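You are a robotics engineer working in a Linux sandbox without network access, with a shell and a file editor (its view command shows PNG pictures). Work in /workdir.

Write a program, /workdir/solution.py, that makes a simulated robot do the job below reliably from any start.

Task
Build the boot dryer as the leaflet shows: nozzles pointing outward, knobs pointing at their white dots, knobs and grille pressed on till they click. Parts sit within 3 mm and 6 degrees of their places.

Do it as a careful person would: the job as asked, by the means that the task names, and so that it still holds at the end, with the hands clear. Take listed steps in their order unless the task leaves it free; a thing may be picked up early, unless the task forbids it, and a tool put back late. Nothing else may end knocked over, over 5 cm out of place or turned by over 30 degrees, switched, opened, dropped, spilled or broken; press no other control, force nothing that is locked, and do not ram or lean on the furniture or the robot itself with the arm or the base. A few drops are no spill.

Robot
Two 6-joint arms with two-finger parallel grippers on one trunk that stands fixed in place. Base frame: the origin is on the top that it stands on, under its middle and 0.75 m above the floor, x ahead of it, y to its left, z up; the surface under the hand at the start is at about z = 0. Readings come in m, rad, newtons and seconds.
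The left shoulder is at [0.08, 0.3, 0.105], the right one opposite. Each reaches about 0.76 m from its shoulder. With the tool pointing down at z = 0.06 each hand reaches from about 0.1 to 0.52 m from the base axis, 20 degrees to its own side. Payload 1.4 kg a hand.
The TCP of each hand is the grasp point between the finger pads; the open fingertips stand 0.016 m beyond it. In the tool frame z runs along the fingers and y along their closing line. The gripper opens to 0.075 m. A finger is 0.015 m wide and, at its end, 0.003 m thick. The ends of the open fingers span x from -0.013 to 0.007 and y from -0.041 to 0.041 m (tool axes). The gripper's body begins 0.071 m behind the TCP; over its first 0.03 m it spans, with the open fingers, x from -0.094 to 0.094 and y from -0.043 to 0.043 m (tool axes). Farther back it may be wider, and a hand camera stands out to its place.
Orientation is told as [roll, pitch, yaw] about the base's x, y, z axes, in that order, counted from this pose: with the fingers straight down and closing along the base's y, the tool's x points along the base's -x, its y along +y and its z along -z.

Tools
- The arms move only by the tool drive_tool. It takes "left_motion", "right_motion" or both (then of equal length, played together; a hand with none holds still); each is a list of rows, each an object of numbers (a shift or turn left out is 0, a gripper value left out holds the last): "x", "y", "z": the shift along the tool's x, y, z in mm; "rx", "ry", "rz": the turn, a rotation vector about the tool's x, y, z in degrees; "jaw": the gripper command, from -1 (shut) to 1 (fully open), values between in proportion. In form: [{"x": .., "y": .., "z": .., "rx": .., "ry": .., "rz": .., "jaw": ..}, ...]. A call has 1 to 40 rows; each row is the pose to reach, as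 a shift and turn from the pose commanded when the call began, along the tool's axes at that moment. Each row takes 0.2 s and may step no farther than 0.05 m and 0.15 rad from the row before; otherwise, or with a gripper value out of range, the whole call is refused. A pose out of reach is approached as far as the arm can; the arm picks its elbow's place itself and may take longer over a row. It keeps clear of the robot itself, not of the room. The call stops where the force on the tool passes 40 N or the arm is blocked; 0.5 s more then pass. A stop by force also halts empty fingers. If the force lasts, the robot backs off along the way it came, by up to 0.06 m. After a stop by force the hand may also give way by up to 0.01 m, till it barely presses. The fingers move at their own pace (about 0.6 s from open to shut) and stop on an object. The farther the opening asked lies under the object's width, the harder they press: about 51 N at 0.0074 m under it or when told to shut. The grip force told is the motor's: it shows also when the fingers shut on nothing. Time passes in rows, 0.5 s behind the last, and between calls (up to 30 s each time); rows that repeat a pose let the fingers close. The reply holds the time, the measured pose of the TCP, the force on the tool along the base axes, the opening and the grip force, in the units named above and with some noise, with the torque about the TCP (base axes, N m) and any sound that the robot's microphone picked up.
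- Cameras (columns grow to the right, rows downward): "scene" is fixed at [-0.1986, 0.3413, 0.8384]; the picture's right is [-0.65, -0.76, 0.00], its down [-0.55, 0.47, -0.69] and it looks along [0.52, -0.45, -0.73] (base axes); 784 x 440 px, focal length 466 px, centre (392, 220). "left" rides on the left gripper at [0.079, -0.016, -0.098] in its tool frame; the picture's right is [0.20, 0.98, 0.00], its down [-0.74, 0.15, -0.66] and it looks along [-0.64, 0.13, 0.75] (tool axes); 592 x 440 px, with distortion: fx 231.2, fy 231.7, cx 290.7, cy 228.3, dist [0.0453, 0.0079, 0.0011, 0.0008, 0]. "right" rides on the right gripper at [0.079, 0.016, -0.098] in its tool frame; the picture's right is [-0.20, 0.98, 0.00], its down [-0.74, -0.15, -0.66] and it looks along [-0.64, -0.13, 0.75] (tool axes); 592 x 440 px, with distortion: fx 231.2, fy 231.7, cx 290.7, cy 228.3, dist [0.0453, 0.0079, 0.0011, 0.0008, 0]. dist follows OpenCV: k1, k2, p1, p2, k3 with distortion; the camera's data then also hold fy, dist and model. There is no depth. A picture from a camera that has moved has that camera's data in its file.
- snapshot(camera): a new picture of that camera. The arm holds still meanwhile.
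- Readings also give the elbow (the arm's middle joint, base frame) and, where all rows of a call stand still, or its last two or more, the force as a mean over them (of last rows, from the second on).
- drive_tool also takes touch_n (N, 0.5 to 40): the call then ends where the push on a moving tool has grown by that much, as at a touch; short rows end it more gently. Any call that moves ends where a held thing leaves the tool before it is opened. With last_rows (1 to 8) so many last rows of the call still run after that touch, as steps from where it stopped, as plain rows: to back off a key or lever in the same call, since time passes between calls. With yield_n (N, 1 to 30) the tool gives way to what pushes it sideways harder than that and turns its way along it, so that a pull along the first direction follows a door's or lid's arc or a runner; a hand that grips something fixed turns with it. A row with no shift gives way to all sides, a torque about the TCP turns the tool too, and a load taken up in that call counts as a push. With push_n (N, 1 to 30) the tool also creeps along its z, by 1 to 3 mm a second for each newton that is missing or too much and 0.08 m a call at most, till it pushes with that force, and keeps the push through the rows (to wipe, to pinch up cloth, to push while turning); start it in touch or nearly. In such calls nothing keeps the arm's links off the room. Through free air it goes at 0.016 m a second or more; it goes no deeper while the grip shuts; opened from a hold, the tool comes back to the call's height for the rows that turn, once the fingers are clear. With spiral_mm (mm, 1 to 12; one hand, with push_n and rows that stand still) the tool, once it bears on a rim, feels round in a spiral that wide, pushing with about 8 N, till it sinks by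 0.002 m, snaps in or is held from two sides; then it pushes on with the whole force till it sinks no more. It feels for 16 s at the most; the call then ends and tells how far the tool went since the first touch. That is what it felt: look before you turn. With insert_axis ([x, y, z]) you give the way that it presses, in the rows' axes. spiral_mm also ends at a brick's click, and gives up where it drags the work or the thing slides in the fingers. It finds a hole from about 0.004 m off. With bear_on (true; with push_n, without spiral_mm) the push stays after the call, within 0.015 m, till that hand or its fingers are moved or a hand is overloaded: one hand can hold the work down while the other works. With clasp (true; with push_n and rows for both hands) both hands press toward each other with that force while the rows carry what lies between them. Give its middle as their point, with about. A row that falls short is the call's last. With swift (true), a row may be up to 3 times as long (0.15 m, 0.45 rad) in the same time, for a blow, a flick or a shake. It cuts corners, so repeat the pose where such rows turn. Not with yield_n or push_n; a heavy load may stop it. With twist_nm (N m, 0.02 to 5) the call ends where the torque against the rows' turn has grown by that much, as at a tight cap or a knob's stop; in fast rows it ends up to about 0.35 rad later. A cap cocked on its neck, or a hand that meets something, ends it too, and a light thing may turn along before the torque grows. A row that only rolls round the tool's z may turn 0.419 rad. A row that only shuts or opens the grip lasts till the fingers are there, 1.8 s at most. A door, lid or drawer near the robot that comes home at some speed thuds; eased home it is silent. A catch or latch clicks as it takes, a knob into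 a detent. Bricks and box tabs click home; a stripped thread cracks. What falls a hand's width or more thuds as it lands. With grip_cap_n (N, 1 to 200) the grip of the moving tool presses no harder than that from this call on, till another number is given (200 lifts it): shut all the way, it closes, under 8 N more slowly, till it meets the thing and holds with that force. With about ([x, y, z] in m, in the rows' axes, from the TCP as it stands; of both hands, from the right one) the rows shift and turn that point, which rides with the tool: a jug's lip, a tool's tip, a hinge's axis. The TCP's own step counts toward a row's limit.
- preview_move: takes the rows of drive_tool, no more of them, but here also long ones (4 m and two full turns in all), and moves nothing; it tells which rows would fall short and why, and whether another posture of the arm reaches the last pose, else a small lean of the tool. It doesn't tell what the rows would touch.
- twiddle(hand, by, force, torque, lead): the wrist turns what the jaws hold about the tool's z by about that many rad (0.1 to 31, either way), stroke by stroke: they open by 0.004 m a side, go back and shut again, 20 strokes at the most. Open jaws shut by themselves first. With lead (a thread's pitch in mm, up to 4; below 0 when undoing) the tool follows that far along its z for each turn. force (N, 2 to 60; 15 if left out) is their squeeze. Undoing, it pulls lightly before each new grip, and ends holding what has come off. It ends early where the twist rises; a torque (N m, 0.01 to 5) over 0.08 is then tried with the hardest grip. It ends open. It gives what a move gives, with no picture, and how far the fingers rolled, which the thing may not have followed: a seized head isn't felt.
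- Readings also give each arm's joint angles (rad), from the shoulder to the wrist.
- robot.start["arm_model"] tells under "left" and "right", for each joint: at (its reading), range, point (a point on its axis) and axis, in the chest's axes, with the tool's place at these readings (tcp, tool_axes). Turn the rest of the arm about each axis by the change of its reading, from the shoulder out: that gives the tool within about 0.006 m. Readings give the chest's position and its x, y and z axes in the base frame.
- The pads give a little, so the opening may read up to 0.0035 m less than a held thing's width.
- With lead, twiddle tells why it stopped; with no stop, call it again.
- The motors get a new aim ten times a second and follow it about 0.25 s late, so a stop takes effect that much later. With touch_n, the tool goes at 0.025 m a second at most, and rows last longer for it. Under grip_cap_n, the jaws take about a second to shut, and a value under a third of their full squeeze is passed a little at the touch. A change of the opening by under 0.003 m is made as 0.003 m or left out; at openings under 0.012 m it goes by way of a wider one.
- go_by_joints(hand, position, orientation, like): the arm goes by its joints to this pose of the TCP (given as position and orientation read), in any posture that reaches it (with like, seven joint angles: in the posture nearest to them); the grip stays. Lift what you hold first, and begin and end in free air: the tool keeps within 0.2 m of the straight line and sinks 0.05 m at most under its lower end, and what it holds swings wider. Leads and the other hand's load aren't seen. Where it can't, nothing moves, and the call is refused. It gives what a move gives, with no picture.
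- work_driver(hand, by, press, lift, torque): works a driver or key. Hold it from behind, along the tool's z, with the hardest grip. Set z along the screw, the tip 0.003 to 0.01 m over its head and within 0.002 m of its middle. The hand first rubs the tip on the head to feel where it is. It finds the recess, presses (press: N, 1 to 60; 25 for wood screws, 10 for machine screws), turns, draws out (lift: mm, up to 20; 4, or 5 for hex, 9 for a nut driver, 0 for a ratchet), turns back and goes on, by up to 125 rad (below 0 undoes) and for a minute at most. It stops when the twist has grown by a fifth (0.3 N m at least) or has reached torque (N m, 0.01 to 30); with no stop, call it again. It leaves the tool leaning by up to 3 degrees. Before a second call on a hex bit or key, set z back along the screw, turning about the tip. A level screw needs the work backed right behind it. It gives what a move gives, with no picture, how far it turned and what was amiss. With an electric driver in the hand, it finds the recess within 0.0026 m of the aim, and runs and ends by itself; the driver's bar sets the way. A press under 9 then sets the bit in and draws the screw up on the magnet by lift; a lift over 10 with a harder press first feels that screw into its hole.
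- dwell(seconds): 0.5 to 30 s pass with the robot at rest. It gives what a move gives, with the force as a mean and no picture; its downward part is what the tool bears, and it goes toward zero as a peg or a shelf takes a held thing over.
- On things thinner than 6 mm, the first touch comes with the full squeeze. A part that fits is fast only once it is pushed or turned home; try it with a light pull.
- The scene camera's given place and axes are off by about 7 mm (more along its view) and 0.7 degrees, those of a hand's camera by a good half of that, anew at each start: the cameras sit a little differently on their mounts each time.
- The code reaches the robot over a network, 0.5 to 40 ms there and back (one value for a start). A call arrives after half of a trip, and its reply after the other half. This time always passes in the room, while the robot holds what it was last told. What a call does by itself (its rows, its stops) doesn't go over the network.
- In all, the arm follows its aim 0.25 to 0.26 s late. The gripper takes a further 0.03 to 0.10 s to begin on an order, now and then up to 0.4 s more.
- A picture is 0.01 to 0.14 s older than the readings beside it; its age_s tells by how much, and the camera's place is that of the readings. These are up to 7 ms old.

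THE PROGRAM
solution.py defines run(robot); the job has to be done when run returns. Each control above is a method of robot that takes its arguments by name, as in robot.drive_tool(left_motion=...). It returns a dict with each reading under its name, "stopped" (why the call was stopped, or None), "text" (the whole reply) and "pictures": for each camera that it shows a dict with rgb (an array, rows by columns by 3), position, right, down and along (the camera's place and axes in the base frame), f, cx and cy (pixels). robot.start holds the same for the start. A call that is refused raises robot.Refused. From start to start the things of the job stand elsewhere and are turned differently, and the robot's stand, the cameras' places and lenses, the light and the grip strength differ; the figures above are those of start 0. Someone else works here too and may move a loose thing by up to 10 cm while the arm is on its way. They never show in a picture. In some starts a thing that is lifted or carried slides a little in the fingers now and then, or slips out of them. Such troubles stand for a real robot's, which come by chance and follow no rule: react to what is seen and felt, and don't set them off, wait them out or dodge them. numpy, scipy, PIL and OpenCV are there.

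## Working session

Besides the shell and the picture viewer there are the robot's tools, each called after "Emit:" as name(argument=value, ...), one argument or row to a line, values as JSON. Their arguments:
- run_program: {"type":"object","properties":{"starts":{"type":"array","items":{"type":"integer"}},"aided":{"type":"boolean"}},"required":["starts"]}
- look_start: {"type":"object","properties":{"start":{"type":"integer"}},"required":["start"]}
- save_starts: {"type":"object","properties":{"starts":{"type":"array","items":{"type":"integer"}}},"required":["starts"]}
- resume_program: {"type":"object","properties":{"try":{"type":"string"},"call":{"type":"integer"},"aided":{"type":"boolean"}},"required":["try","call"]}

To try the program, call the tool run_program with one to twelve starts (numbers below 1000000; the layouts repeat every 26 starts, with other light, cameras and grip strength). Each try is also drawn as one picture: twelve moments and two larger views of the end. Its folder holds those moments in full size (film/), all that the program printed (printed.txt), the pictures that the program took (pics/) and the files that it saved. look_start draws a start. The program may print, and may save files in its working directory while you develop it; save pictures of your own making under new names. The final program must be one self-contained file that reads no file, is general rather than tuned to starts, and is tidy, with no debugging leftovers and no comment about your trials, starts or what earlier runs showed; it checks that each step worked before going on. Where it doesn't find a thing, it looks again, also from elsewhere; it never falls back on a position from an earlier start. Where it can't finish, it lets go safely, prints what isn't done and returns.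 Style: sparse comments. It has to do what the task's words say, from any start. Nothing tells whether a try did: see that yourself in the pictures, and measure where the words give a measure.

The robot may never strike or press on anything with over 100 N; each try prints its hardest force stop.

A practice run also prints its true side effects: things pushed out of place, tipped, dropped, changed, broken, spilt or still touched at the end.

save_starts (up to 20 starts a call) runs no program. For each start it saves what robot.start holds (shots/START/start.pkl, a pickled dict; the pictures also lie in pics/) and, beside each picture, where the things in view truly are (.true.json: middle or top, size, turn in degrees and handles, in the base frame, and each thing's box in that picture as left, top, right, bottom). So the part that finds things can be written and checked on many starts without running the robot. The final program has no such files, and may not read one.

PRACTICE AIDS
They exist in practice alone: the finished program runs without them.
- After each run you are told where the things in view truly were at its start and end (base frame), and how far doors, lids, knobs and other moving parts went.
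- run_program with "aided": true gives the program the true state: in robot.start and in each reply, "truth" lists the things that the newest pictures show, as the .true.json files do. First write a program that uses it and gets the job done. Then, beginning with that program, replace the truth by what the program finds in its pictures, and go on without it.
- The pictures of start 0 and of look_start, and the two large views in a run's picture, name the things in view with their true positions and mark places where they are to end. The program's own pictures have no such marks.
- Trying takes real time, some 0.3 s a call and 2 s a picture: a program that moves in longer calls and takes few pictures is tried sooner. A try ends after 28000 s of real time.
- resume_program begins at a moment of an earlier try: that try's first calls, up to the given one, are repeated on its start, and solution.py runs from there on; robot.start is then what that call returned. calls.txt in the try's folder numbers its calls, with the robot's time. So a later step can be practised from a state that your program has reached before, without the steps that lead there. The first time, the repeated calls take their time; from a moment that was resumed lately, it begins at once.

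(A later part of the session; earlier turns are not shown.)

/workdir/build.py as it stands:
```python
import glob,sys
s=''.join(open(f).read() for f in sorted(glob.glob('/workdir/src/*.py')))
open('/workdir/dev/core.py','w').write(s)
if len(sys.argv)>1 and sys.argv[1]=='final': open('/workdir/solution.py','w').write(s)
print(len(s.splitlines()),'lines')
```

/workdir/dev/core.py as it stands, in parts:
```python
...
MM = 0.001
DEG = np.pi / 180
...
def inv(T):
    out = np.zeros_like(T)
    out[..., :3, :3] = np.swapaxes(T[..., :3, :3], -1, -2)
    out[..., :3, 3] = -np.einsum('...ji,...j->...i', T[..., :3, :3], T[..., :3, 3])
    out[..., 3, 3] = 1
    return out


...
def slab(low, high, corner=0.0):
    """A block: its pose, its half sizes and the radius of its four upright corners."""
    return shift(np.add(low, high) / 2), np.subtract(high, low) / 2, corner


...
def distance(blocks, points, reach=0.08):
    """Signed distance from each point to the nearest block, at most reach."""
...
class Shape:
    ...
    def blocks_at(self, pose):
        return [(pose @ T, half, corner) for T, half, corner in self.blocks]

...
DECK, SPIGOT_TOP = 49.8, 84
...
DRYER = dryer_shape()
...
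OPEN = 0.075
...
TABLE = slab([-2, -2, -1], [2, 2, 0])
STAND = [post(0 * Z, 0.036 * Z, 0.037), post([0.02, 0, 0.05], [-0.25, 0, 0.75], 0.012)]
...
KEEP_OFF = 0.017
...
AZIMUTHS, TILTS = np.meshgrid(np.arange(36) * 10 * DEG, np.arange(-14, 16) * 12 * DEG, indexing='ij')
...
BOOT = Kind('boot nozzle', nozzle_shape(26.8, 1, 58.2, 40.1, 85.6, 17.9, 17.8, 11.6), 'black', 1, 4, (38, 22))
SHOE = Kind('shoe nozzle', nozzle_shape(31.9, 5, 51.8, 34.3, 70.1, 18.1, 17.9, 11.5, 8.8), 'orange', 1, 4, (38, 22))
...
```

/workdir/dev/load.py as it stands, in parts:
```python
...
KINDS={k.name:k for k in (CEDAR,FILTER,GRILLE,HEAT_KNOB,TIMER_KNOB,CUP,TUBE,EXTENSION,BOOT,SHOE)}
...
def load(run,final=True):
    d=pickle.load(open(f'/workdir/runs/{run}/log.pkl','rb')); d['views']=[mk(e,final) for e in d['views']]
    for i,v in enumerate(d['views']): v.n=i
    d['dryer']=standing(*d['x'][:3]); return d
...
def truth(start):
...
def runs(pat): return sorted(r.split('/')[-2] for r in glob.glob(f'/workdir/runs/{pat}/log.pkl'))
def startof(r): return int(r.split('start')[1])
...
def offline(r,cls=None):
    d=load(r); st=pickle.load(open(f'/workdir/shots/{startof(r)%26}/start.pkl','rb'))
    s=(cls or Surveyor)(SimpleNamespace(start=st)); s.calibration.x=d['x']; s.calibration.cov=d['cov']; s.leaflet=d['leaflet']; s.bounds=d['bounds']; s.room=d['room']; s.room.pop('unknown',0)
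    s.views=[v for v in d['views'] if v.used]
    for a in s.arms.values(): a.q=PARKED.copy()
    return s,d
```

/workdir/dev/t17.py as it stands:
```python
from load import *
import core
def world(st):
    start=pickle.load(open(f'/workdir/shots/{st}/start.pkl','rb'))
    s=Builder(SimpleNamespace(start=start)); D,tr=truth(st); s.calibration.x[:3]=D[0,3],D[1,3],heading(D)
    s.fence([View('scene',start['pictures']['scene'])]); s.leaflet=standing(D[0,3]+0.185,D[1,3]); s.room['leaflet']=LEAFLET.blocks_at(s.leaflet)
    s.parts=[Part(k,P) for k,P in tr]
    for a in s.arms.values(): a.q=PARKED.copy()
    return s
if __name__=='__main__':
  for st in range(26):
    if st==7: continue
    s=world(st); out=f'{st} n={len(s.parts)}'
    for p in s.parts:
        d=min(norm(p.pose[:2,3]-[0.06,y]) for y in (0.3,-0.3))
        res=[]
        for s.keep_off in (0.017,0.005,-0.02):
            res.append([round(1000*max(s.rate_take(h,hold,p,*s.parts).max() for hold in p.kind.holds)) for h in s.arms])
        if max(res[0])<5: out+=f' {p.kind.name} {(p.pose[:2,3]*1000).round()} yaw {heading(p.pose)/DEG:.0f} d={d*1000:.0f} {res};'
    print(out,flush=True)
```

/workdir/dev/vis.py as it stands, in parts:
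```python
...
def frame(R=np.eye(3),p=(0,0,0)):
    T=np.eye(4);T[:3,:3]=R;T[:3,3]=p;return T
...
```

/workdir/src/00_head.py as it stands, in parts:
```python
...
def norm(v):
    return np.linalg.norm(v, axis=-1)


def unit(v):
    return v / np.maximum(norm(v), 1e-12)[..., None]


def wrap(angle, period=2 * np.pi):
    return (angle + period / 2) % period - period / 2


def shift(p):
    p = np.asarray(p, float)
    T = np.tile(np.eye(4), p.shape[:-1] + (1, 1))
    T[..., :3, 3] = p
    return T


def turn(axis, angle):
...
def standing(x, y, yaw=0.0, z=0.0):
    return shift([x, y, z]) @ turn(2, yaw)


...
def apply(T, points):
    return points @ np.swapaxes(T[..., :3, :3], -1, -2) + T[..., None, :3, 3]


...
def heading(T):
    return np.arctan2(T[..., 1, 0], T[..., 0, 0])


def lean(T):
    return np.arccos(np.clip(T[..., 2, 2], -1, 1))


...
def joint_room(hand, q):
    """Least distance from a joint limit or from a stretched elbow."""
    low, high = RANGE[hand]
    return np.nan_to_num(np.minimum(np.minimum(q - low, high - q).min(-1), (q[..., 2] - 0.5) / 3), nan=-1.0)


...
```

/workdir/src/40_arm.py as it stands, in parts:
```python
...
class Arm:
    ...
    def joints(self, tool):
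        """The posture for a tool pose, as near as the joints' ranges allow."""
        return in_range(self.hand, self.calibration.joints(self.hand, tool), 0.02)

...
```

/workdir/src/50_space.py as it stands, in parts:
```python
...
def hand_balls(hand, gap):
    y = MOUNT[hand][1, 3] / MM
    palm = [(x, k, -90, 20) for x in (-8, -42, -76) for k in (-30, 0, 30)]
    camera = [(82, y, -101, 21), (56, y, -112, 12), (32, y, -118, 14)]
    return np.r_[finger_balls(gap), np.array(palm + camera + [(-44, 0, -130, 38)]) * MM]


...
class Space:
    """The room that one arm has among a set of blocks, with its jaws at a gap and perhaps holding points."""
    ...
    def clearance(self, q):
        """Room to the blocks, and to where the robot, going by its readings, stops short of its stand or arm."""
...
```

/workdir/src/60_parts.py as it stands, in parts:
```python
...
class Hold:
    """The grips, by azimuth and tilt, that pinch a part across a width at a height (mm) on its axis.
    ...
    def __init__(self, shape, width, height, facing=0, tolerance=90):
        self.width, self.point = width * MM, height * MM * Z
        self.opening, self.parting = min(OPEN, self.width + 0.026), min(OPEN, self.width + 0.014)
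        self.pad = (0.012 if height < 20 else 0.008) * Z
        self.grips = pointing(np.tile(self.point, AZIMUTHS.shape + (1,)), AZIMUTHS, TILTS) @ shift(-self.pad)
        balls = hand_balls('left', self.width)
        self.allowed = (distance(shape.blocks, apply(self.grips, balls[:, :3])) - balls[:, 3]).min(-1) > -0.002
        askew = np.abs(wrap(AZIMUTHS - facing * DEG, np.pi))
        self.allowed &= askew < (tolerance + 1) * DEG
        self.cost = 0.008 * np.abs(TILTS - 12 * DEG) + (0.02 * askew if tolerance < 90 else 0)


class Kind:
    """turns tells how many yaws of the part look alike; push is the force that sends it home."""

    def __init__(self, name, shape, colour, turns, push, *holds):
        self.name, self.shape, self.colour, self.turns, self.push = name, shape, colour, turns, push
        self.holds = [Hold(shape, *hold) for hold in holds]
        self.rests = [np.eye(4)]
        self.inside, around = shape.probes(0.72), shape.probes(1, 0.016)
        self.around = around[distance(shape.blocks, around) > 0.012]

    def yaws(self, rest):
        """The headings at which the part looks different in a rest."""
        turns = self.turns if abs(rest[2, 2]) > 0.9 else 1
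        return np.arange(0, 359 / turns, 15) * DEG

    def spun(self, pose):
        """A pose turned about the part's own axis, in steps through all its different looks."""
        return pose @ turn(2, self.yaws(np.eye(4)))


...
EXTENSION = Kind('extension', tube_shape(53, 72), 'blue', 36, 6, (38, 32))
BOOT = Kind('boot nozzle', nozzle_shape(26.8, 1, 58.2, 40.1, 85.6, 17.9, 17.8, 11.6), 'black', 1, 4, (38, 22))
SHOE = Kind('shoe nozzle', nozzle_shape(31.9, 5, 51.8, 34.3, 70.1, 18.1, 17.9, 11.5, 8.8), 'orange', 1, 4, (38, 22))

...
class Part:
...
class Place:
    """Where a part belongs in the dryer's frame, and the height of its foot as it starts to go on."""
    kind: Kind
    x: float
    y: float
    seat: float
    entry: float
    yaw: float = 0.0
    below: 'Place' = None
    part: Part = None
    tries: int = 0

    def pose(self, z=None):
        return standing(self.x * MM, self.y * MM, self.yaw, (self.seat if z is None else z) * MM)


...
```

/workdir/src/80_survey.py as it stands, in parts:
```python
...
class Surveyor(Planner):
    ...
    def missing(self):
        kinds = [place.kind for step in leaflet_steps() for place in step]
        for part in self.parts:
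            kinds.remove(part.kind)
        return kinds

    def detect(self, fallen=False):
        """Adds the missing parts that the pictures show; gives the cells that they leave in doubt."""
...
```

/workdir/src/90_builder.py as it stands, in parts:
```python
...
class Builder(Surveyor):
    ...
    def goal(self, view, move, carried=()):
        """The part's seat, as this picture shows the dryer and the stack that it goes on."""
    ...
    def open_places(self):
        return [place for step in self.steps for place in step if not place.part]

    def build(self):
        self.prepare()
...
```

```bash
cd /workdir; cat > src/65_scene.py <<'EOF'


# ---------------------------------------------------------------- planning

PARKED = np.array([0, -0.7, 1.75, 1.15, 0, 0])
LOOK_HEIGHT = 0.13


def backed_off(tools, rise):
    """Tool poses drawn back by a height, half way between straight up and along the fingers."""
    away = Z - tools[..., :3, 2]
    return shift(away / np.maximum(away[..., 2:], 0.5) * np.asarray(rise)[..., None]) @ tools


def overlook(tools):
    return backed_off(tools, np.maximum(LOOK_HEIGHT - tools[..., 2, 3], 0.055))


def raised(tools, rise):
    return shift(rise * Z) @ tools


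@dataclass
class Move:
    """One carry of a part: the arm, its grip, and the pose to reach, on the table or in the dryer's frame."""
    score: float
    part: Part
    hand: str
    hold: Hold
    grip: np.ndarray
    target: np.ndarray
    place: Place = None
    held: np.ndarray = None


def best_of(moves):
    return max((move for move in moves if move and move.score > 0), key=lambda move: move.score, default=None)


def merit(hold, take, give):
    """Favours room at both ends and upright fingers."""
    least = np.minimum(take, give)
    return np.where(least > 0.002, 0.06 + least.clip(None, 0.015) + 0.2 * (take + give) - hold.cost, -1)


class Planner:
    """Knows what stands where, and chooses grips that have room both at the start and at the goal."""

    def __init__(self, calibration, arms):
        self.calibration, self.arms = calibration, arms
        self.parts, self.room, self.leaflet = [], {}, None
        self.banned = {hand: [] for hand in arms}
        self.keep_off, self.swivel = KEEP_OFF, False
        self.rng = np.random.default_rng(0)

    def blocks(self, hand, without=(), other_parked=True):
        """Everything but the table and the dryer."""
        other = next(arm for arm in self.arms.values() if arm.hand != hand)
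        frames = self.calibration.frames(other.hand, PARKED if other_parked else other.q)
        centres, radii = Space(self.calibration, other.hand, [], OPEN).balls(frames)
        blocks = [slab(centre - r, centre + r, r) for centre, r in zip(centres, radii) if r > 0.01]
        return sum([part.blocks for part in self.parts if part not in without] + list(self.room.values()), blocks)

    def space(self, hand, gap, part=None, held=None):
        """The free space of a hand that holds part at pose held in the tool frame, or nothing."""
        probes = np.zeros((0, 3)) if held is None else apply(held, part.kind.shape.probes())
        blocks = self.blocks(hand, [part], False) + DRYER.blocks_at(self.calibration.dryer) + [TABLE]
        return Space(self.calibration, hand, blocks, gap, probes)

    def rate(self, hand, hold, gap, blocks, floor, tools, wanted, lifts):
        """The least room, among blocks and to the joints' limits, as each wanted tool pose is raised or left."""
        arm, balls = self.arms[hand], hand_balls(hand, gap)
        wanted = wanted & ((tools[..., 2, :3] @ balls[:, :3].T - balls[:, 3]).min(-1) + tools[..., 2, 3] > floor + 0.001)
        for tool in self.banned[hand]:
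            wanted &= norm(((tools - tool) * [1, 1, 1, 15]).reshape(wanted.shape + (-1,))) > 0.3
        tools, score = tools[wanted], np.full(wanted.shape, -1.0)
        postures = [arm.joints(raised(tools, lift)) for lift in lifts]
        room = np.min([(joint_room(hand, q) - 0.035) / 6 for q in postures], 0)
        for away in (backed_off(tools, 0.025), backed_off(tools, 0.05), raised(tools, 0.04), overlook(tools)):
            postures.append(arm.joints(away))
            way = (self.calibration.tool(hand, postures[-1]) - tools)[:, :3, 3]
            slips_off = (np.abs((way * tools[:, :3, 1]).sum(1)) < 0.005) | (way[:, 2] > hold.depth)
            room[~(slips_off & (way[:, 2] > 0.3 * (away - tools)[:, 2, 3]))] = -1
        space = Space(self.calibration, hand, blocks, gap, keep_off=self.keep_off)
        for q in postures:
            room[room > 0] = np.minimum(room[room > 0], space.clearance(q[room > 0]))
        score[wanted] = room
        return score

    def rate_on_table(self, hand, hold, tools, wanted, *without):
        blocks = self.blocks(hand, without) + DRYER.blocks_at(self.calibration.dryer)
        return self.rate(hand, hold, hold.opening, blocks, 0, tools, wanted & (tools[..., 2, 2] < -0.4), [0])

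    def rate_on_dryer(self, hand, hold, tools, wanted, place, *without):
        dryer, depth = self.calibration.dryer, (place.entry - place.seat) * MM
        blocks = self.blocks(hand, [*without, place.below and place.below.part])
        blocks += [block for block in DRYER.blocks_at(dryer)[2:] if norm((block[0] - dryer @ place.pose())[:2, 3]) > MM]
        wanted = wanted & (tools[..., 2, 0] < 0.3) & (tools[..., 2, 2] < 0.2)
        return self.rate(hand, hold, hold.parting, blocks, DECK * MM, tools, wanted, [0, depth, depth + 0.016])

    def room_at(self, move, tool, place):
        if place:
            return self.rate_on_dryer(move.hand, move.hold, tool[None], np.ones(1, bool), place, move.part)[0]
        return self.rate_on_table(move.hand, move.hold, tool[None], np.ones(1, bool), move.part)[0]

    def rate_take(self, hand, hold, part, *without):
        return self.rate_on_table(hand, hold, part.pose @ hold.grips, hold.allowed, part, *without)

    def rate_give(self, hand, hold, place):
        """Scores of the grips at a place, each for the best of the yaws that will do, and those yaws."""
        swivel = self.swivel and place.kind.swivels
        tools = self.calibration.dryer @ place.pose() @ hold.grips
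        score = self.rate_on_dryer(hand, hold, tools, hold.allowed | swivel, place)
        steps = np.arange(-17, 19) if swivel else np.arange(0, 36, 36 // place.kind.turns)
        rolled = np.array([np.roll(score, -k, 0) for k in steps])
        if swivel:
            rolled = rolled.clip(None, 0.015) * (1 - np.abs(steps) / 24)[:, None, None]
        return np.where(hold.allowed, rolled.max(0), -1), steps[rolled.argmax(0)] * 10 * DEG

    def direct(self, parts, places):
        """Pairs the parts with the places; gives the easiest move of the best pairing, or None."""
        moves = {}
        for hand, hold in itertools.product(self.arms, places[0].kind.holds):
            takes = {part: self.rate_take(hand, hold, part) for part in parts}
            for place in places if any(take.max() > 0 for take in takes.values()) else ():
                give, yaws = self.rate_give(hand, hold, place)
                for part, take in takes.items():
                    score = merit(hold, take, give)
                    k = np.unravel_index(score.argmax(), score.shape)
                    move = Move(score[k], part, hand, hold, hold.grips[k], place.pose() @ turn(2, yaws[k]), place)
                    moves[part, place] = best_of([move, moves.get((part, place))])
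        pairings = [list(filter(None, map(moves.get, zip(parts, order)))) for order in itertools.permutations(places)]
        return best_of(max(pairings, key=lambda pairing: sum(move.score for move in pairing)))

    def reseat(self, place):
        """The move that turns a part on its seat the farthest toward its proper yaw."""
        dryer, part, moves = self.calibration.dryer, place.part, []
        off = wrap(heading(dryer @ place.pose()) - heading(part.pose), 2 * np.pi / place.kind.turns)
        start = inv(dryer) @ standing(*(dryer @ place.pose())[:2, 3], heading(part.pose), place.seat * MM)
        for hand, hold in itertools.product(self.arms, place.kind.holds):
            score = self.rate_on_dryer(hand, hold, dryer @ start @ hold.grips, True, place, part)
            least = np.where(hold.allowed, score, -1)
            for k in range(1, int(abs(off) / DEG / 10) + 2):
                least = np.minimum(least, np.roll(score, -k * int(np.sign(off)), 0))
                best = merit(hold, least, least)
                target = start @ turn(2, np.clip(off, -10 * k * DEG, 10 * k * DEG))
                moves.append(Move(best.max() * k, part, hand, hold, hold.grips[best == best.max()][0], target, place))
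        return best_of(moves)

    def free_spots(self, part, count):
        """Upright poses on the table with room all round."""
        size = np.abs(part.kind.shape.corners[:, :2]).max()
        spots = self.rng.uniform(self.bounds[0] + [0.1, 0.07, 0.012], self.bounds[1] - [0.1, 0.07, -0.012], (4000, 3))
        blocks = self.blocks('left', [part]) + STAND + DRYER.blocks_at(self.calibration.dryer)
        spots = spots[distance(blocks, spots, 0.1) > size + 0.025][:count]
        return shift(spots * [1, 1, 0]) @ turn(2, self.rng.uniform(-np.pi, np.pi, len(spots)))

    def at_spots(self, hand, hold, score, spots, part):
        """For each spot the best of some grips that have this score elsewhere, and the room at both ends."""
        best = np.where(hold.standing, merit(hold, score, score), -1).ravel()
        good = np.flatnonzero(best > 0)
        if not len(good) or not len(spots):
            return np.full(len(spots), -1.0), spots
        good = good[np.argsort(self.rng.uniform(0, 0.01, len(good)) - best[good])[:12]]
        grips = hold.grips.reshape(-1, 4, 4)[good]
        there = self.rate_on_table(hand, hold, spots[:, None] @ grips, True, part)
        both = np.minimum(there, score.ravel()[good]) + 0.1 * there
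        return both.max(1), grips[both.argmax(1)]

    def relay(self, part, places, spots=None):
        """The best move of a part to a free spot from which it can go straight to one of the places, if any."""
        options = list(itertools.product(self.arms, part.kind.holds))
        takes = [self.rate_take(hand, hold, part) for hand, hold in options]
        if np.max(takes) < 0.002:
            return None
        spots = self.free_spots(part, 600) if spots is None else spots
        gives = [np.max([self.rate_give(hand, hold, place)[0] for place in places], 0) for hand, hold in options]
        onward = np.max([self.at_spots(*option, give, spots, part)[0] for option, give in zip(options, gives)], 0)
        spots, onward, moves = spots[onward > 0.007], onward[onward > 0.007], []
        for (hand, hold), take in zip(options, takes) if len(spots) else ():
            score, grips = self.at_spots(hand, hold, take, spots, part)
            way = norm(spots[:, :3, 3] - part.pose[:3, 3])
            score = np.where(score > 0.002, np.minimum(score, onward) + 0.3 * (score + onward) + 0.01 * (1.5 - way), -1)
            moves.append(Move(score.max(), part, hand, hold, grips[score.argmax()], spots[score.argmax()]))
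        return best_of(moves)

    def unblock(self, part, places):
        """The best move of a neighbour that keeps the fingers from a part; places are all those still open."""
        near = [other for other in self.parts
                if other is not part and not other.place and norm((other.pose - part.pose)[:3, 3]) < 0.17]
        options = list(itertools.product(self.arms, part.kind.holds))

        def room(*group):
            return max(self.rate_take(*option, part, *group).max() for option in options)

        groups = [*itertools.combinations(near, 1), *itertools.combinations(near, 2)] if room() < 0.004 else []
        for other in (other for group in groups if room(*group) > 0.004 for other in group):
            spots = self.free_spots(other, 800)
            spots = spots[norm(spots[:, :3, 3] - part.pose[:3, 3]) > 0.18]
            move = self.relay(other, [place for place in places if place.kind is other.kind], spots)
            if move:
                return move
        return None

    def options(self, places, later):
        """Moves toward filling these places, the simplest first; None where a way is shut."""
        for place in places:
            if place.part:
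                yield self.reseat(place)
        places = [place for place in places if not place.part]
        for kind in dict.fromkeys(place.kind for place in places):
            parts = [part for part in self.parts if part.kind is kind and not part.place]
            free = [place for place in places if place.kind is kind]
            for self.swivel in (False, True)[:1 + kind.swivels]:
                yield self.direct(parts, free)
                yield best_of(self.relay(part, free) for part in parts)
            self.swivel = True
            yield best_of(self.unblock(part, later) for part in parts)

    def choose(self, places, later):
        for self.keep_off in (KEEP_OFF, KEEP_OFF - 0.005, KEEP_OFF - 0.012):
            for move in filter(None, self.options(places, later)):
                return move
        return None
EOF
python3 - <<'EOF'
def sub(f,a,b,n=1):
    s=open(f).read(); assert s.count(a)>=1,(f,a); assert n==0 or s.count(a)==n,(f,a,s.count(a)); open(f,'w').write(s.replace(a,b))
f='/workdir/src/60_parts.py'
sub(f,'''        askew = np''','''        self.standing = (apply(self.grips, balls[:, :3])[..., 2] - balls[:, 3]).min(-1) > 0.001
        self.depth = shape.corners[:, 2].max() - self.point[2] + 0.012
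        askew = np''')
sub(f,'''push is the force that sends it home."""

    def __init__(self, name, shape, colour, turns, push, *holds):
        self.name, self.shape, self.colour, self.turns, self.push = name, shape, colour, turns, push
        self.holds = [Hold(shape, *hold) for hold in holds]''','''push is the force that sends it home."""

    def __init__(self, name, shape, colour, turns, push, *holds, swivels=False):
        self.name, self.shape, self.colour, self.turns, self.push = name, shape, colour, turns, push
        self.holds, self.swivels = [Hold(shape, *hold) for hold in holds], swivels''')
sub(f,"'black', 1, 4, (38, 22))","'black', 1, 4, (38, 22),\n            swivels=True)")
sub(f,"'orange', 1, 4, (38, 22))","'orange', 1, 4, (38, 22),\n            swivels=True)")
sub(f,"    tries: int = 0\n","    tries: int = 0\n    done: bool = False\n")
sub('/workdir/src/90_builder.py',"for place in step if not place.part]\n\n    def build","for place in step if not place.done]\n\n    def build")
EOF
python3 build.py; cd dev; cat > t14.py <<'EOF'
from load import *
import time
def simulate(s,name):
    out=name+':'; t=time.time()
    for step in s.steps:
        for _ in range(12):
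            places=[p for p in step if not p.done]
            if not places: break
            m=s.choose(places,s.open_places())
            if not m:
                out+=' NONE:'+places[0].kind.name+str([(p.pose[:2,3]*1000).round() for p in s.parts if p.kind is places[0].kind and not p.place]); p=places[0].part or [p for p in s.parts if p.kind is places[0].kind and not p.place][0]; m=Move(0,p,'x',None,np.eye(4),places[0].pose(),places[0])
            else: out+=f" {m.part.kind.name[:2]}{m.hand[0].upper()}{'@' if m.part.place else '' if m.place else '>'}{round(np.sign(-m.grip[2,0])*(180-lean(m.grip)/DEG))}{'!'*round((KEEP_OFF-s.keep_off)/0.006)}"+(f'({(m.score-.06)*1000:.0f})' if m.place and m.score<0.068 else '')
            if m.place:
                m.part.place=m.place; m.place.part=m.part; m.part.pose=s.calibration.dryer@m.target
                off=wrap(heading(m.target)-m.place.yaw,2*np.pi/m.place.kind.turns)/DEG; m.place.done=abs(off)<1
                if not m.place.done: out+=f'[{off:.0f}]'
            else: m.part.pose=m.target
    print(out,f'{time.time()-t:.0f}s',flush=True)
if __name__=='__main__':
  for r in runs(sys.argv[1])[int(sys.argv[2])::2]:
    s,d=offline(r,Builder); D,tr=truth(startof(r)); G=d['dryer']@inv(D)
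    try: s.parts=[Part(KINDS[k],P) for k,P in pickle.load(open(f'/tmp/parts_{r}.pkl','rb'))]
    except IOError:
        s.detect()
        for k,P in tr:
            if min([norm((G@P)[:2,3]-p.pose[:2,3]) for p in s.parts if p.kind is k]+[1])>0.012 and k in s.missing(): s.parts.append(Part(k,G@P))
        pickle.dump([(p.kind.name,p.pose) for p in s.parts],open(f'/tmp/parts_{r}.pkl','wb'))
    simulate(s,r)
EOF
export OMP_NUM_THREADS=1; (python3 t14.py '01[12]*' 0 > /tmp/a0 2>&1 &  python3 t14.py '01[12]*' 1 > /tmp/a1 2>&1; wait); cat /tmp/a0 /tmp/a1
```

```text
1992 lines
011_start0: fiR0 ceR>-6!! ceR12 grR12 heR-6 tiR0 drR12 drR12 drR30 drL30 aiR12 aiR24 aiL36 aiR36 exR24 exL54 boL>24 boR48 boR48[-50] boR@78[-10] boR@60 shL42 shR24[-40] shL@84[-10] shL@84 26s
012_start27: ceR24 fiL12 grL12 heR18 tiR6 drL12 drR12 drL12 drR30 aiL12 aiR18 aiL18 aiR-6 exL24 exR24 boL42 boR42(4) shR30 shL30 18s
012_start34: ceR24 fiR-12 grR12 heR12 tiR12 drR12 drR12 drR12 drL18 aiR18 aiR18 aiR30 aiR42 exR18 exL48 boR48 boR48[20] boR@66 shR36 shR24[-50] shL@84(-0)[-40] shL@78(3)[-30] shL@78(3)[-20] shL@78(3)[-10] shL@78(3) 17s
012_start36: ceR12 fiL>-30 fiR12 grL24 heR12 tiR0 drL12 drL18 drR18 drR12 aiL18 aiL24 aiL42 aiR48 exR24 exL42 boR48 boL>0 boR48[-20] boL@66 shR24 shL>-18 shL48 23s
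012_start39: ceR24 fiR6 grR12 heR12 tiR-6 drR12 drR12 drR12 drL18 aiR12 aiR18 aiR18 aiL24 exR48 exR48 boR>0 boR36 boR48[-50] boR@42[-30] boR@78[-10] boR@72 shR30 shR24[-60] shR@30[-40] shL@84(0)[-30] shL@84(0)[-20] shL@84(0)[-10] shL@84(0) 21s
012_start43: ceR48 fiR6 grR12 heR0 tiR0 drR18 drL36 drL30 drR48 aiR12 aiR12 aiR12 aiR24 exR18 exR18 boR48 boR30[-60] boR@78[-20] boR@66 shL>12 shL42 shR24[20] shR@42[10] NONE:shoe nozzle[] 23s
011_start18: ceR36 fiL12 grL12 heR18 tiR12 drR12 drL12 drL12 drL18 aiL12 aiL24 aiR24 aiR36 exL30 exL18 boR48 boL48[-50] boR@66 shL24 shR42 15s
012_start31: ceR42(0) fiL12 grL12 heR-12 tiR18 drL12 drR12 drR18 drL24 aiL12 aiL12 aiL12 aiL18 exL30 exR30 boR48 boL30[30] boR@66 shL24 shL36 17s
012_start35: ceR36 fiR6 grR12 heR6 tiR0 drR12 drR12 drR12 drR12 aiR12 aiR18 aiL30 aiR42 exR18 exR42 boR42(3) boL>6 boR42[-30] boR@78 shR30 shR24[-50] shL@84[-30] shL@84[-10] shL@78(7) 21s
012_start38: ceR24 fiR18 grR12 heR12 tiR12 drR12 drR12 drL-12 drL36 aiR12 aiR12 aiL24 aiR60 exR18 exR42 boR42 boR48[-20] boL@78 shL30 shR24[-40] shL@72 14s
012_start41: ceR6 fiL24 grL-12 heR24 tiR0 drR12 drL12 drR12 drL12 aiL12 aiR12 aiR12 aiL36 exR18 exL>-12! exL18 boL48 boR>6 boR48 shL24 shR24 24s
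012_start45: ceL12 fiL12 grL12 heL24 tiR12 drL12 drR12 drL24 drR-6 aiR12 aiL12 aiL18 aiL42 exL24 exR30 boL>-6 boL48 boR>-30 boL36[30] boR@66 shL48 shR48 21s
```

```bash
cd /workdir; cat > dev/sub.py <<'EOF'
def sub(f,a,b,n=1):
    f='/workdir/src/'+f if '/' not in f else f
    import glob; f=glob.glob(f+'*')[0]
    s=open(f).read(); assert s.count(a)>=1,(f,a); assert n==0 or s.count(a)==n,(f,a,s.count(a)); open(f,'w').write(s.replace(a,b))
EOF
cd dev; python3 - <<'EOF'
from sub import sub
sub('60','''        self.opening, self.parting = min(OPEN, self.width + 0.026), min(OPEN, self.width + 0.014)
''','''        top = shape.corners[:, 2].max()
        self.opening = min(OPEN, self.width + 0.026)
        self.parting = OPEN if top > 0.06 else min(OPEN, self.width + 0.014)
''')
sub('60','shape.corners[:, 2].max() - self.point[2]','top - self.point[2]')
sub('65','.sum(1)) < 0.005)','.sum(1)) < (gap - hold.width) / 2 - 0.003)')
sub('65','''        return self.rate(hand, hold, hold.parting, blocks, DECK * MM, tools, wanted, [0, depth, depth + 0.016])''','''        lifts = [0] if place.part else [0, depth, depth + 0.016]
        return self.rate(hand, hold, hold.parting, blocks, DECK * MM, tools, wanted, lifts)''')
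sub('60',"'orange', 1, 4, (38, 22),","'orange', 1, 4, (38, 22), (38, 12),")
EOF
cat > t21.py <<'EOF'
from t17 import *
from t14 import simulate
for st in [k for k in range(26) if k!=7][int(sys.argv[1])::2]:
    s=world(st); s.parts=[]
    for step in s.steps[:6]:
        for p in step:
            part=Part(p.kind,s.calibration.dryer@p.pose(),p); p.part=part; p.done=True; s.parts.append(part)
    s.parts+=[Part(k,P) for k,P in truth(st)[1] if k in (BOOT,SHOE)]
    for k in s.missing(): s.parts.append(Part(k,s.free_spots(Part(k,np.eye(4)),50)[0]@np.eye(4)))
    simulate(s,str(st))
EOF
cd ..; python3 build.py; cd dev; export OMP_NUM_THREADS=1; (python3 t21.py 0 > /tmp/a0 2>&1 &  python3 t21.py 1 > /tmp/a1 2>&1; wait); cat /tmp/a0 /tmp/a1
```

```text
1995 lines
0: boL>12 boR48 boR48[10] boR@54 shL42 shR>24 shR48 6s
2: boL48 boL>-36 boL48 shL24 shR>-24 shR36 10s
4: boL48 boR>6 boR36 shL24 shR24 4s
6: boL48 boR48 shR24 shL48(4) 2s
9: boR48 shR>36 boL>-36 boR30[-50] boR@84[-20] boR@72 shR24 shR24[-50] shL@72[-30] shL@72[-10] shL@78(4) 18s
11: boR42 boL>0 boL48 shR18 shR24 4s
13: boL>-12 boR42 boR48[-50] boR@36[-30] boR@78[-10] boR@72 shR30 shR30[-40] shL@84[-10] shL@90 6s
15: boL48 boR>-18 boR48 shR24 shL24 5s
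17: boR48 boL>36 boR48[10] boR@54 shR30 shR24[-80] shR@24[-60] NONE:shoe nozzle[] 6s
19: boL48 boL36[30] boR@66 shL18 shR48 3s
21: boR>18 boR42 boL>-30 boR48[-20] boL@66 shR24 shL48 10s
23: boL48 boR36[50] boL@66 shR18 shL>6 shL48 5s
25: boR42 boL>0 boR42[-10] boL@54 shL18 shR>0 shR36 10s
1: boL48 boR42(5) shR30 shL30 2s
3: boL48 boR48 shL30 shR30 2s
5: boR42 boL36[20] boR@60 shL24 shL36 2s
8: boL48 boR48[20] boR@66 shR36 shR24[-50] shR@24[-40] shL@72(-1)[-30] shL@72(-1)[-20] shL@72(-1)[-10] shL@72(-1) 4s
10: boR48(6) boL>12 boR42[-20] boL@60 shR18 shL>-30 shL42 10s
12: boR36 boR48[-20] boR@72 shL30 shR24[-40] shL@84 3s
14: boL48 boR48[40] boL@66 shL24 shR30 3s
16: boL>6 boL48 boR36[-30] boL@66 shL24 shR24 5s
18: boL48 boL48[-40] boR@60 shL18 shR42 2s
20: boR42 boL>24 boR48 shR24 shL48 3s
22: boR48 boL>30 boR42[-10] boL@60 shR18 shR42 5s
24: boR48 boR30[80] boR@60[20] boL@54 shR18 shL42 3s
```

```bash
cd /workdir/dev; cat > t22.py <<'EOF'
from t17 import *
for st in (17,8):
    s=world(st); s.parts=[]
    for step in s.steps[:7]:
        for p in step:
            part=Part(p.kind,s.calibration.dryer@p.pose(),p); p.part=part; p.done=True; s.parts.append(part)
    pl=s.steps[7][1]; pl.part=Part(SHOE,s.calibration.dryer@pl.pose(),pl)
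    hold=SHOE.holds[1]; tools=s.calibration.dryer@pl.pose()@hold.grips
    print(st,(pl.part.pose[:2,3]*1000).round(),'columns: azimuth relative to final nozzle 0..350; right | left | allowed')
    R={}
    for hand in ('right','left'):
        arm=s.arms[hand]; q=arm.joints(tools); jr=joint_room(hand,q)>0.035
        sc=s.rate_on_dryer(hand,hold,tools,True,pl)
        sp=Space(s.calibration,hand,s.blocks(hand,[pl.below.part])+DRYER.blocks_at(s.calibration.dryer),OPEN); cl=sp.clearance(np.nan_to_num(q))
        own=Space(s.calibration,hand,[],OPEN).clearance(np.nan_to_num(q))
        R[hand]=np.where(sc>0.002,'#',np.where(~jr,'.',np.where(own<0.002,'s',np.where(cl<0.002,'c','r'))))
    for j in range(20,48): print(f'{TILTS[0,j]/DEG:4.0f}',''.join(R['right'][:,j]),'|',''.join(R['left'][:,j]),'|',''.join('#' if a else '.' for a in hold.allowed[:,j]))
EOF
python3 t22.py
```

```text
17 [ 233. -347.] columns: azimuth relative to final nozzle 0..350; right | left | allowed
 -54 .....................rss..ssr....... | .................................... | ####################################
 -48 ....................rrrr..rrrr...... | .................................... | ####################################
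 -42 ....................rrr....rrr...... | .................................... | ####################################
 -36 ...................rrrr....rrrr..... | .................................... | ##.....#######################.....#
 -30 ...................rrr......rrr..... | .................................... | ##.......###################.......#
 -24 ...................rrr......rrr..... | .................................... | ##........#################........#
 -18 ...................rr........rr..... | .................................... | ##..........#############..........#
 -12 ....................r........r...... | .................................... | ##...........###########...........#
  -6 .................................... | .................................... | ##.............#######.............#
   0 .rrrr####rrrr....................... | .................................... | ##..............#####..............#
   6 rrrr######rrrrr....................r | .................................... | ##..............#####..............#
  12 rrr########rrrr....................r | .................................... | ##...............###...............#
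  18 rr##########rrr..................... | .................................... | ##...............###...............#
  24 rr##########rr...................... | .................................... | ##...............###...............#
  30 rr##########rr...................... | .................................... | ##...............###...............#
  36 .rr#########rr...................... | .................................... | ##...............###...............#
  42 .rr########rr....................... | .................................... | ###..............###..............##
  48 .crr#######rr....................... | .................................... | ####.............###.............###
  54 ..rr#sssssrr........................ | .................................... | #####............###............####
  60 ...rrsssssrr........................ | crc................................c | ######...........###...........#####
  66 ...rrssssss......................... | crrc..............................rc | ########.........###.........#######
  72 ....rss.ss.......................... | crrcs............................rrc | ##########.......###.......#########
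  78 .....s..s........................... | rrrrss..........................cc#r | ############.....###.....###########
  84 ........s........................... | rcrrss..........................ccrr | ##############..#####..#############
  90 .................................... | cccrsss........................ccccc | ####################################
  96 .................................... | ccccsss........................ccccc | ####################################
 102 .................................... | ccccsss........................ccccc | ####################################
 108 .................................... | ccccsss.........................cccc | ####################################
8 [ 239. -297.] columns: azimuth relative to final nozzle 0..350; right | left | allowed
 -54 .......................rss..sss..... | .................................... | ####################################
 -48 ......................rrrr..rrrr.... | .................................... | ####################################
 -42 ......................rrr....rrr.... | .................................... | ####################################
 -36 ......................rrr....rrrr... | .................................... | ##.....#######################.....#
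 -30 .....................rrr......rrr... | .................................... | ##.......###################.......#
 -24 .....................rrr......rrr... | .................................... | ##........#################........#
 -18 .....................rrr.......rr... | .................................... | ##..........#############..........#
 -12 ......................r........r.... | .................................... | ##...........###########...........#
  -6 .................................... | .................................... | ##.............#######.............#
   0 ...rrrr####rrrr..................... | .................................... | ##..............#####..............#
   6 ..rrrr######rrrrr................... | .................................... | ##..............#####..............#
  12 .rrrr########rrrr................... | .................................... | ##...............###...............#
  18 ..rr##########rrr................... | .................................... | ##...............###...............#
  24 ..rr##########rr.................... | .................................... | ##...............###...............#
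  30 ..rr##########rr.................... | .................................... | ##...............###...............#
  36 ...rr#########rr.................... | .................................... | ##...............###...............#
  42 ...rr########rr..................... | .................................... | ###..............###..............##
  48 ....rr#######rr..................... | .................................... | ####.............###.............###
  54 ....rr#sssssrr...................... | crrrr..............................c | #####............###............####
  60 .....rrsssssrr...................... | crrrrc............................rc | ######...........###...........#####
  66 .....rrssssss....................... | crrrrrs..........................##c | ########.........###.........#######
  72 ......rss.ss........................ | c##rrrs.........................rr#c | ##########.......###.......#########
  78 .......s..s......................... | r###rrss........................cc#r | ############.....###.....###########
  84 ..........s......................... | rc##rrss.......................cccrr | ##############..#####..#############
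  90 .................................... | cccrrrsss......................ccccc | ####################################
  96 .................................... | ccccrrss.......................ccccc | ####################################
 102 .................................... | cccccrss.......................ccccc | ####################################
 108 .................................... | ccccccs.........................cccc | ####################################
```

```bash
cd /workdir/dev; python3 - <<'EOF'
from sub import sub
sub('65','''def backed_off(tools, rise):
    """Tool poses drawn back by a height, half way between straight up and along the fingers."""
    away = Z - tools[..., :3, 2]
    return shift(away / np.maximum(away[..., 2:], 0.5) * np.asarray(rise)[..., None]) @ tools


def overlook(tools):
    return backed_off(tools, np.maximum(LOOK_HEIGHT - tools[..., 2, 3], 0.055))
''','''def backed_off(tools, by, level=False):
    """Tool poses drawn back, half way between straight up and along the fingers, or else nearly level."""
    away = np.cross(Z, tools[..., :3, 1]) + 0.1 * Z if level else unit(Z - tools[..., :3, 2])
    return shift(away * np.asarray(by)[..., None]) @ tools


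def overlook(tools, level=False):
    return backed_off(tools, np.maximum(1.05 * (LOOK_HEIGHT - tools[..., 2, 3]), 0.06), level)
''')
sub('65','''floor, tools, wanted, lifts):''','''floor, tools, wanted, lifts, level=False):''')
sub('65','''        for away in (backed_off(tools, 0.025), backed_off(tools, 0.05), raised(tools, 0.04), overlook(tools)):
''','''        ways_out = [backed_off(tools, 0.025, level), backed_off(tools, 0.045, level), overlook(tools, level)]
        for away in ways_out + [raised(tools, 0.04)] * (floor == 0):
''')
sub('65','''            room[~(slips_off & (way[:, 2] > 0.3 * (away - tools)[:, 2, 3]))] = -1
''','''            meant = (away - tools)[:, :3, 3]
            room[~(slips_off & ((way * meant).sum(1) > 0.4 * norm(meant) ** 2))] = -1
''')
sub('65','''    def rate_on_dryer(self, hand, hold, tools, wanted, place, *without):''','''    def rate_on_dryer(self, hand, hold, tools, wanted, place, *without, levels=(False, True)):''')
sub('65','''        return self.rate(hand, hold, hold.parting, blocks, DECK * MM, tools, wanted, lifts)''','''        return np.max([self.rate(hand, hold, hold.parting, blocks, DECK * MM, tools, wanted, lifts, level)
                       for level in levels if place.kind.swivels or not level], 0)''')
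sub('65','''            for self.swivel in''','''            if kind.swivels:
                self.swivel = False
                free = [min(free, key=lambda place: sum((self.rate_give(hand, kind.holds[0], place)[0] > 0).sum()
                                                        for hand in self.arms))]
            for self.swivel in''')
EOF
cd ..; python3 build.py; cd dev; export OMP_NUM_THREADS=1; (python3 t21.py 0 > /tmp/a0 2>&1 &  python3 t21.py 1 > /tmp/a1 2>&1; wait); cat /tmp/a0 /tmp/a1; python3 t22.py | awk 'NR%29==1 || (NR%29>=11 && NR%29<=27)'
```

```text
2002 lines
0: boR48[10] boR@54 boR48(1) shR>18 shR>42 shR>6 shR>12 shR>6 shR>12 shR>24 shR>12 shR>12 shR>12 shR>12 shR>18 54s
2: boL>-30 boL48 boL48 shL>6 shL24 shR24 21s
4: boL48 boR>12 boR36 shR42 shR18 6s
6: boL42 boR>12 boR42 shR-12(3) shR24 5s
9: boR>48 boR>48 boR>48 boR>48 boR>48 boR>48 boR>48 boR>48 boR>42 boR>42 boR>36 boR>48 shR24[50] shL@78[10] shL@72 shR18 64s
11: boR>12 boR>18 boR>12 boR>6 boR>6 boR>6 boR>6 boR>6 boR>12 boR>12 boR>6 boR>6 shR24 shR18 62s
13: boR48[-50] boL@90 boR>-6 boR48 shR30[70] shL@78[20] shL@78 shR>36 shR18 17s
15: boL48 boR>-18 boR48 shL24 shR24 6s
17: boR48 boL>36 boR48 shR18[-90] shR@6[-30] shL@78[-10] shR@12 shR30 6s
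19: boL36[30] boR@66 boL48 shL36 shR18 5s
21: boR>12 boR>6 boR>6 boR>12 boR>6 boR>6 boR>0 boR>6 boR>12 boR>18 boR>12 boR>12 shL48 shR24 89s
23: boL>42 boR48[-10] boL@66 boR42 shL>6 shL48 shR18 20s
25: boR>-6 boR>12 boR>18 boR>12 boR>6 boR>0 boR>12 boR>6 boR>18 boR>18 boR>12 boR>24 shL>0 shR36 shR24 44s
1: boR>12 boR>18 boR>18 boR>18 boR>24 boR>18 boR>6 boR>-6 boR>6 boR>0 boR>12 boR>12 shL30 shR30 38s
3: boL>0 boL42 boR>18 boR48 shR48 shR18 9s
5: boL36[20] boR@60 boR42 shL36 shL24 5s
8: boR48[20] boR@66 boL48 shR36[50] shR@12[10] shL@78 shR>6 shR18 16s
10: boL>-12 boR48[-10] boL@54 boR48(6) shR30(6) shR18 13s
12: boR48[-20] boL@84 boR36 shR24[-40] shL@78 shR>0 shR18 16s
14: boL>-12 boL>-12 boL>0 boL>18 boL>12 boL>12 boL>-6 boL>0 boL>12 boL>-6 boL>12 boL>-6 shR30 shR>6 shR24 43s
16: boR>30 boR>30 boR>30 boR>12 boR>6 boR>18 boR>6 boR>6 boR>24 boR>6 boR>18 boR>24 shL>6 shL48 shR-12(6) 107s
18: boL>0 boL48 boL42 shR>12 shL>-6 shL30 shR18 39s
20: boL>-18 boR48 boL>30 boL48 shR48 shR24 8s
22: boR48[60] boL@60 boL>36 boR48 shR42 shR18 7s
24: boR30[80] boR@60[20] boL@54 boR48 shL42 shR18 5s
17 [ 233. -347.] columns: azimuth relative to final nozzle 0..350; right | left | allowed
   0 .rrrr####rrrr....................... | .................................... | ##..............#####..............#
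   6 ##############r....................r | .................................... | ##..............#####..............#
  12 ##############r....................r | .................................... | ##...............###...............#
  18 r############rr..................... | .................................... | ##...............###...............#
  24 rr##########rr...................... | .................................... | ##...............###...............#
  30 rr##########rr...................... | .................................... | ##...............###...............#
  36 .rr#########rr...................... | .................................... | ##...............###...............#
  42 .rr########rr....................... | .................................... | ###..............###..............##
  48 .crr#######rr....................... | .................................... | ####.............###.............###
  54 ..rr#sssssrr........................ | .................................... | #####............###............####
  60 ...rrsssssrr........................ | c#c................................c | ######...........###...........#####
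  66 ...rrssssss......................... | c#rc..............................#c | ########.........###.........#######
  72 ....rss.ss.......................... | c#rcs............................r#c | ##########.......###.......#########
  78 .....s..s........................... | r###ss..........................cc#r | ############.....###.....###########
  84 ........s........................... | rc##ss..........................cc#r | ##############..#####..#############
  90 .................................... | cccrsss........................ccccc | ####################################
  96 .................................... | ccccsss........................ccccc | ####################################
8 [ 239. -297.] columns: azimuth relative to final nozzle 0..350; right | left | allowed
   0 ...rrrr####rrrr..................... | .................................... | ##..............#####..............#
   6 ..##############r................... | .................................... | ##..............#####..............#
  12 .r##############r................... | .................................... | ##...............###...............#
  18 ..r############rr................... | .................................... | ##...............###...............#
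  24 ..rr##########rr.................... | .................................... | ##...............###...............#
  30 ..rr##########rr.................... | .................................... | ##...............###...............#
  36 ...rr########rrr.................... | .................................... | ##...............###...............#
  42 ...rr########rr..................... | .................................... | ###..............###..............##
  48 ....rr#######rr..................... | .................................... | ####.............###.............###
  54 ....rr#sssssrr...................... | c###r..............................c | #####............###............####
  60 .....rrsssssrr...................... | c###rc............................#c | ######...........###...........#####
  66 .....rrssssss....................... | c###rrs..........................##c | ########.........###.........#######
  72 ......rss.ss........................ | c####rs.........................rr#c | ##########.......###.......#########
  78 .......s..s......................... | r#####ss........................cc#r | ############.....###.....###########
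  84 ..........s......................... | rc####ss.......................ccc#r | ##############..#####..#############
  90 .................................... | cccrrrsss......................ccccc | ####################################
  96 .................................... | ccccrrss.......................ccccc | ####################################
```

```bash
cd /workdir/dev; python3 - <<'EOF'
from sub import sub
sub('65','''        pairings = [list(filter(None, map(moves.get, zip(parts, order)))) for order in itertools.permutations(places)]
''','''        orders = itertools.permutations(places + [None] * (len(parts) - len(places)))
        pairings = [list(filter(None, map(moves.get, zip(parts, order)))) for order in orders]
''')
EOF
cd ..; python3 build.py; cd dev; export OMP_NUM_THREADS=1; (python3 t21.py 0 > /tmp/a0 2>&1 &  python3 t21.py 1 > /tmp/a1 2>&1; wait); cat /tmp/a0 /tmp/a1
```

```text
2003 lines
0: boR48[10] boR@54 boR48(1) shR>18 shR48 shL42 7s
2: boL>-30 boL48 boL48 shL>6 shL24 shR24 22s
4: boL48 boR>12 boR36 shR24 shL24 6s
6: boR48 boL48 shL48 shR24 3s
9: boR48[60] boR@60 shR>36 boL>-36 boR42 shR24[50] shL@78[10] shL@72 shR18 20s
11: boR>12 boR42 boL42 shR24 shR18 8s
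13: boR42[-30] boL@96 boL>-30 boR48 shR30[-40] shL@78 shR30 8s
15: boL48 boR>-18 boR48 shL24 shR24 6s
17: boR48 boL>36 boR48 shR24[30] shR@18 shL>-6 shL42 12s
19: boL36[30] boR@66 boL48 shR48 shL18 5s
21: boR30[60] boR@60[10] boL@60 boL>-36 boL42 shL48 shR24 7s
23: boR36[50] boL@66 boL48 shL>6 shL48 shR18 11s
25: boR>-6 boR48(8) boL>6 boL42 shL>6 shL42 shR24 21s
1: boR42(5) boL48 shL30 shR30 4s
3: boR48 boL48 shR30 shL30 3s
5: boL36[20] boR@60 boR42 shL36 shL24 5s
8: boR48[20] boR@66 boL48 shR24[-50] shR@6[-10] shL@78 shR36 7s
10: boR24[90] boR@60[10] boL@54 boL>-12 boL36 shR30(6) shR18 8s
12: boR48[-20] boL@84 boR36 shR24[-40] shL@78 shR>0 shR18 16s
14: boL>-12 boR48(7) boL48 shR30 shL24 6s
16: boR36[-30] boL@66 boL>-6 boL48 shR24 shL24 7s
18: boL>0 boL48 boL42 shR42 shL18 6s
20: boL>-18 boR48 boL>30 boL48 shR48 shR24 7s
22: boR48[60] boL@60 boL>36 boR48 shR42 shR18 6s
24: boR30[80] boR@60[20] boL@54 boR48 shR30 shR48 5s
```

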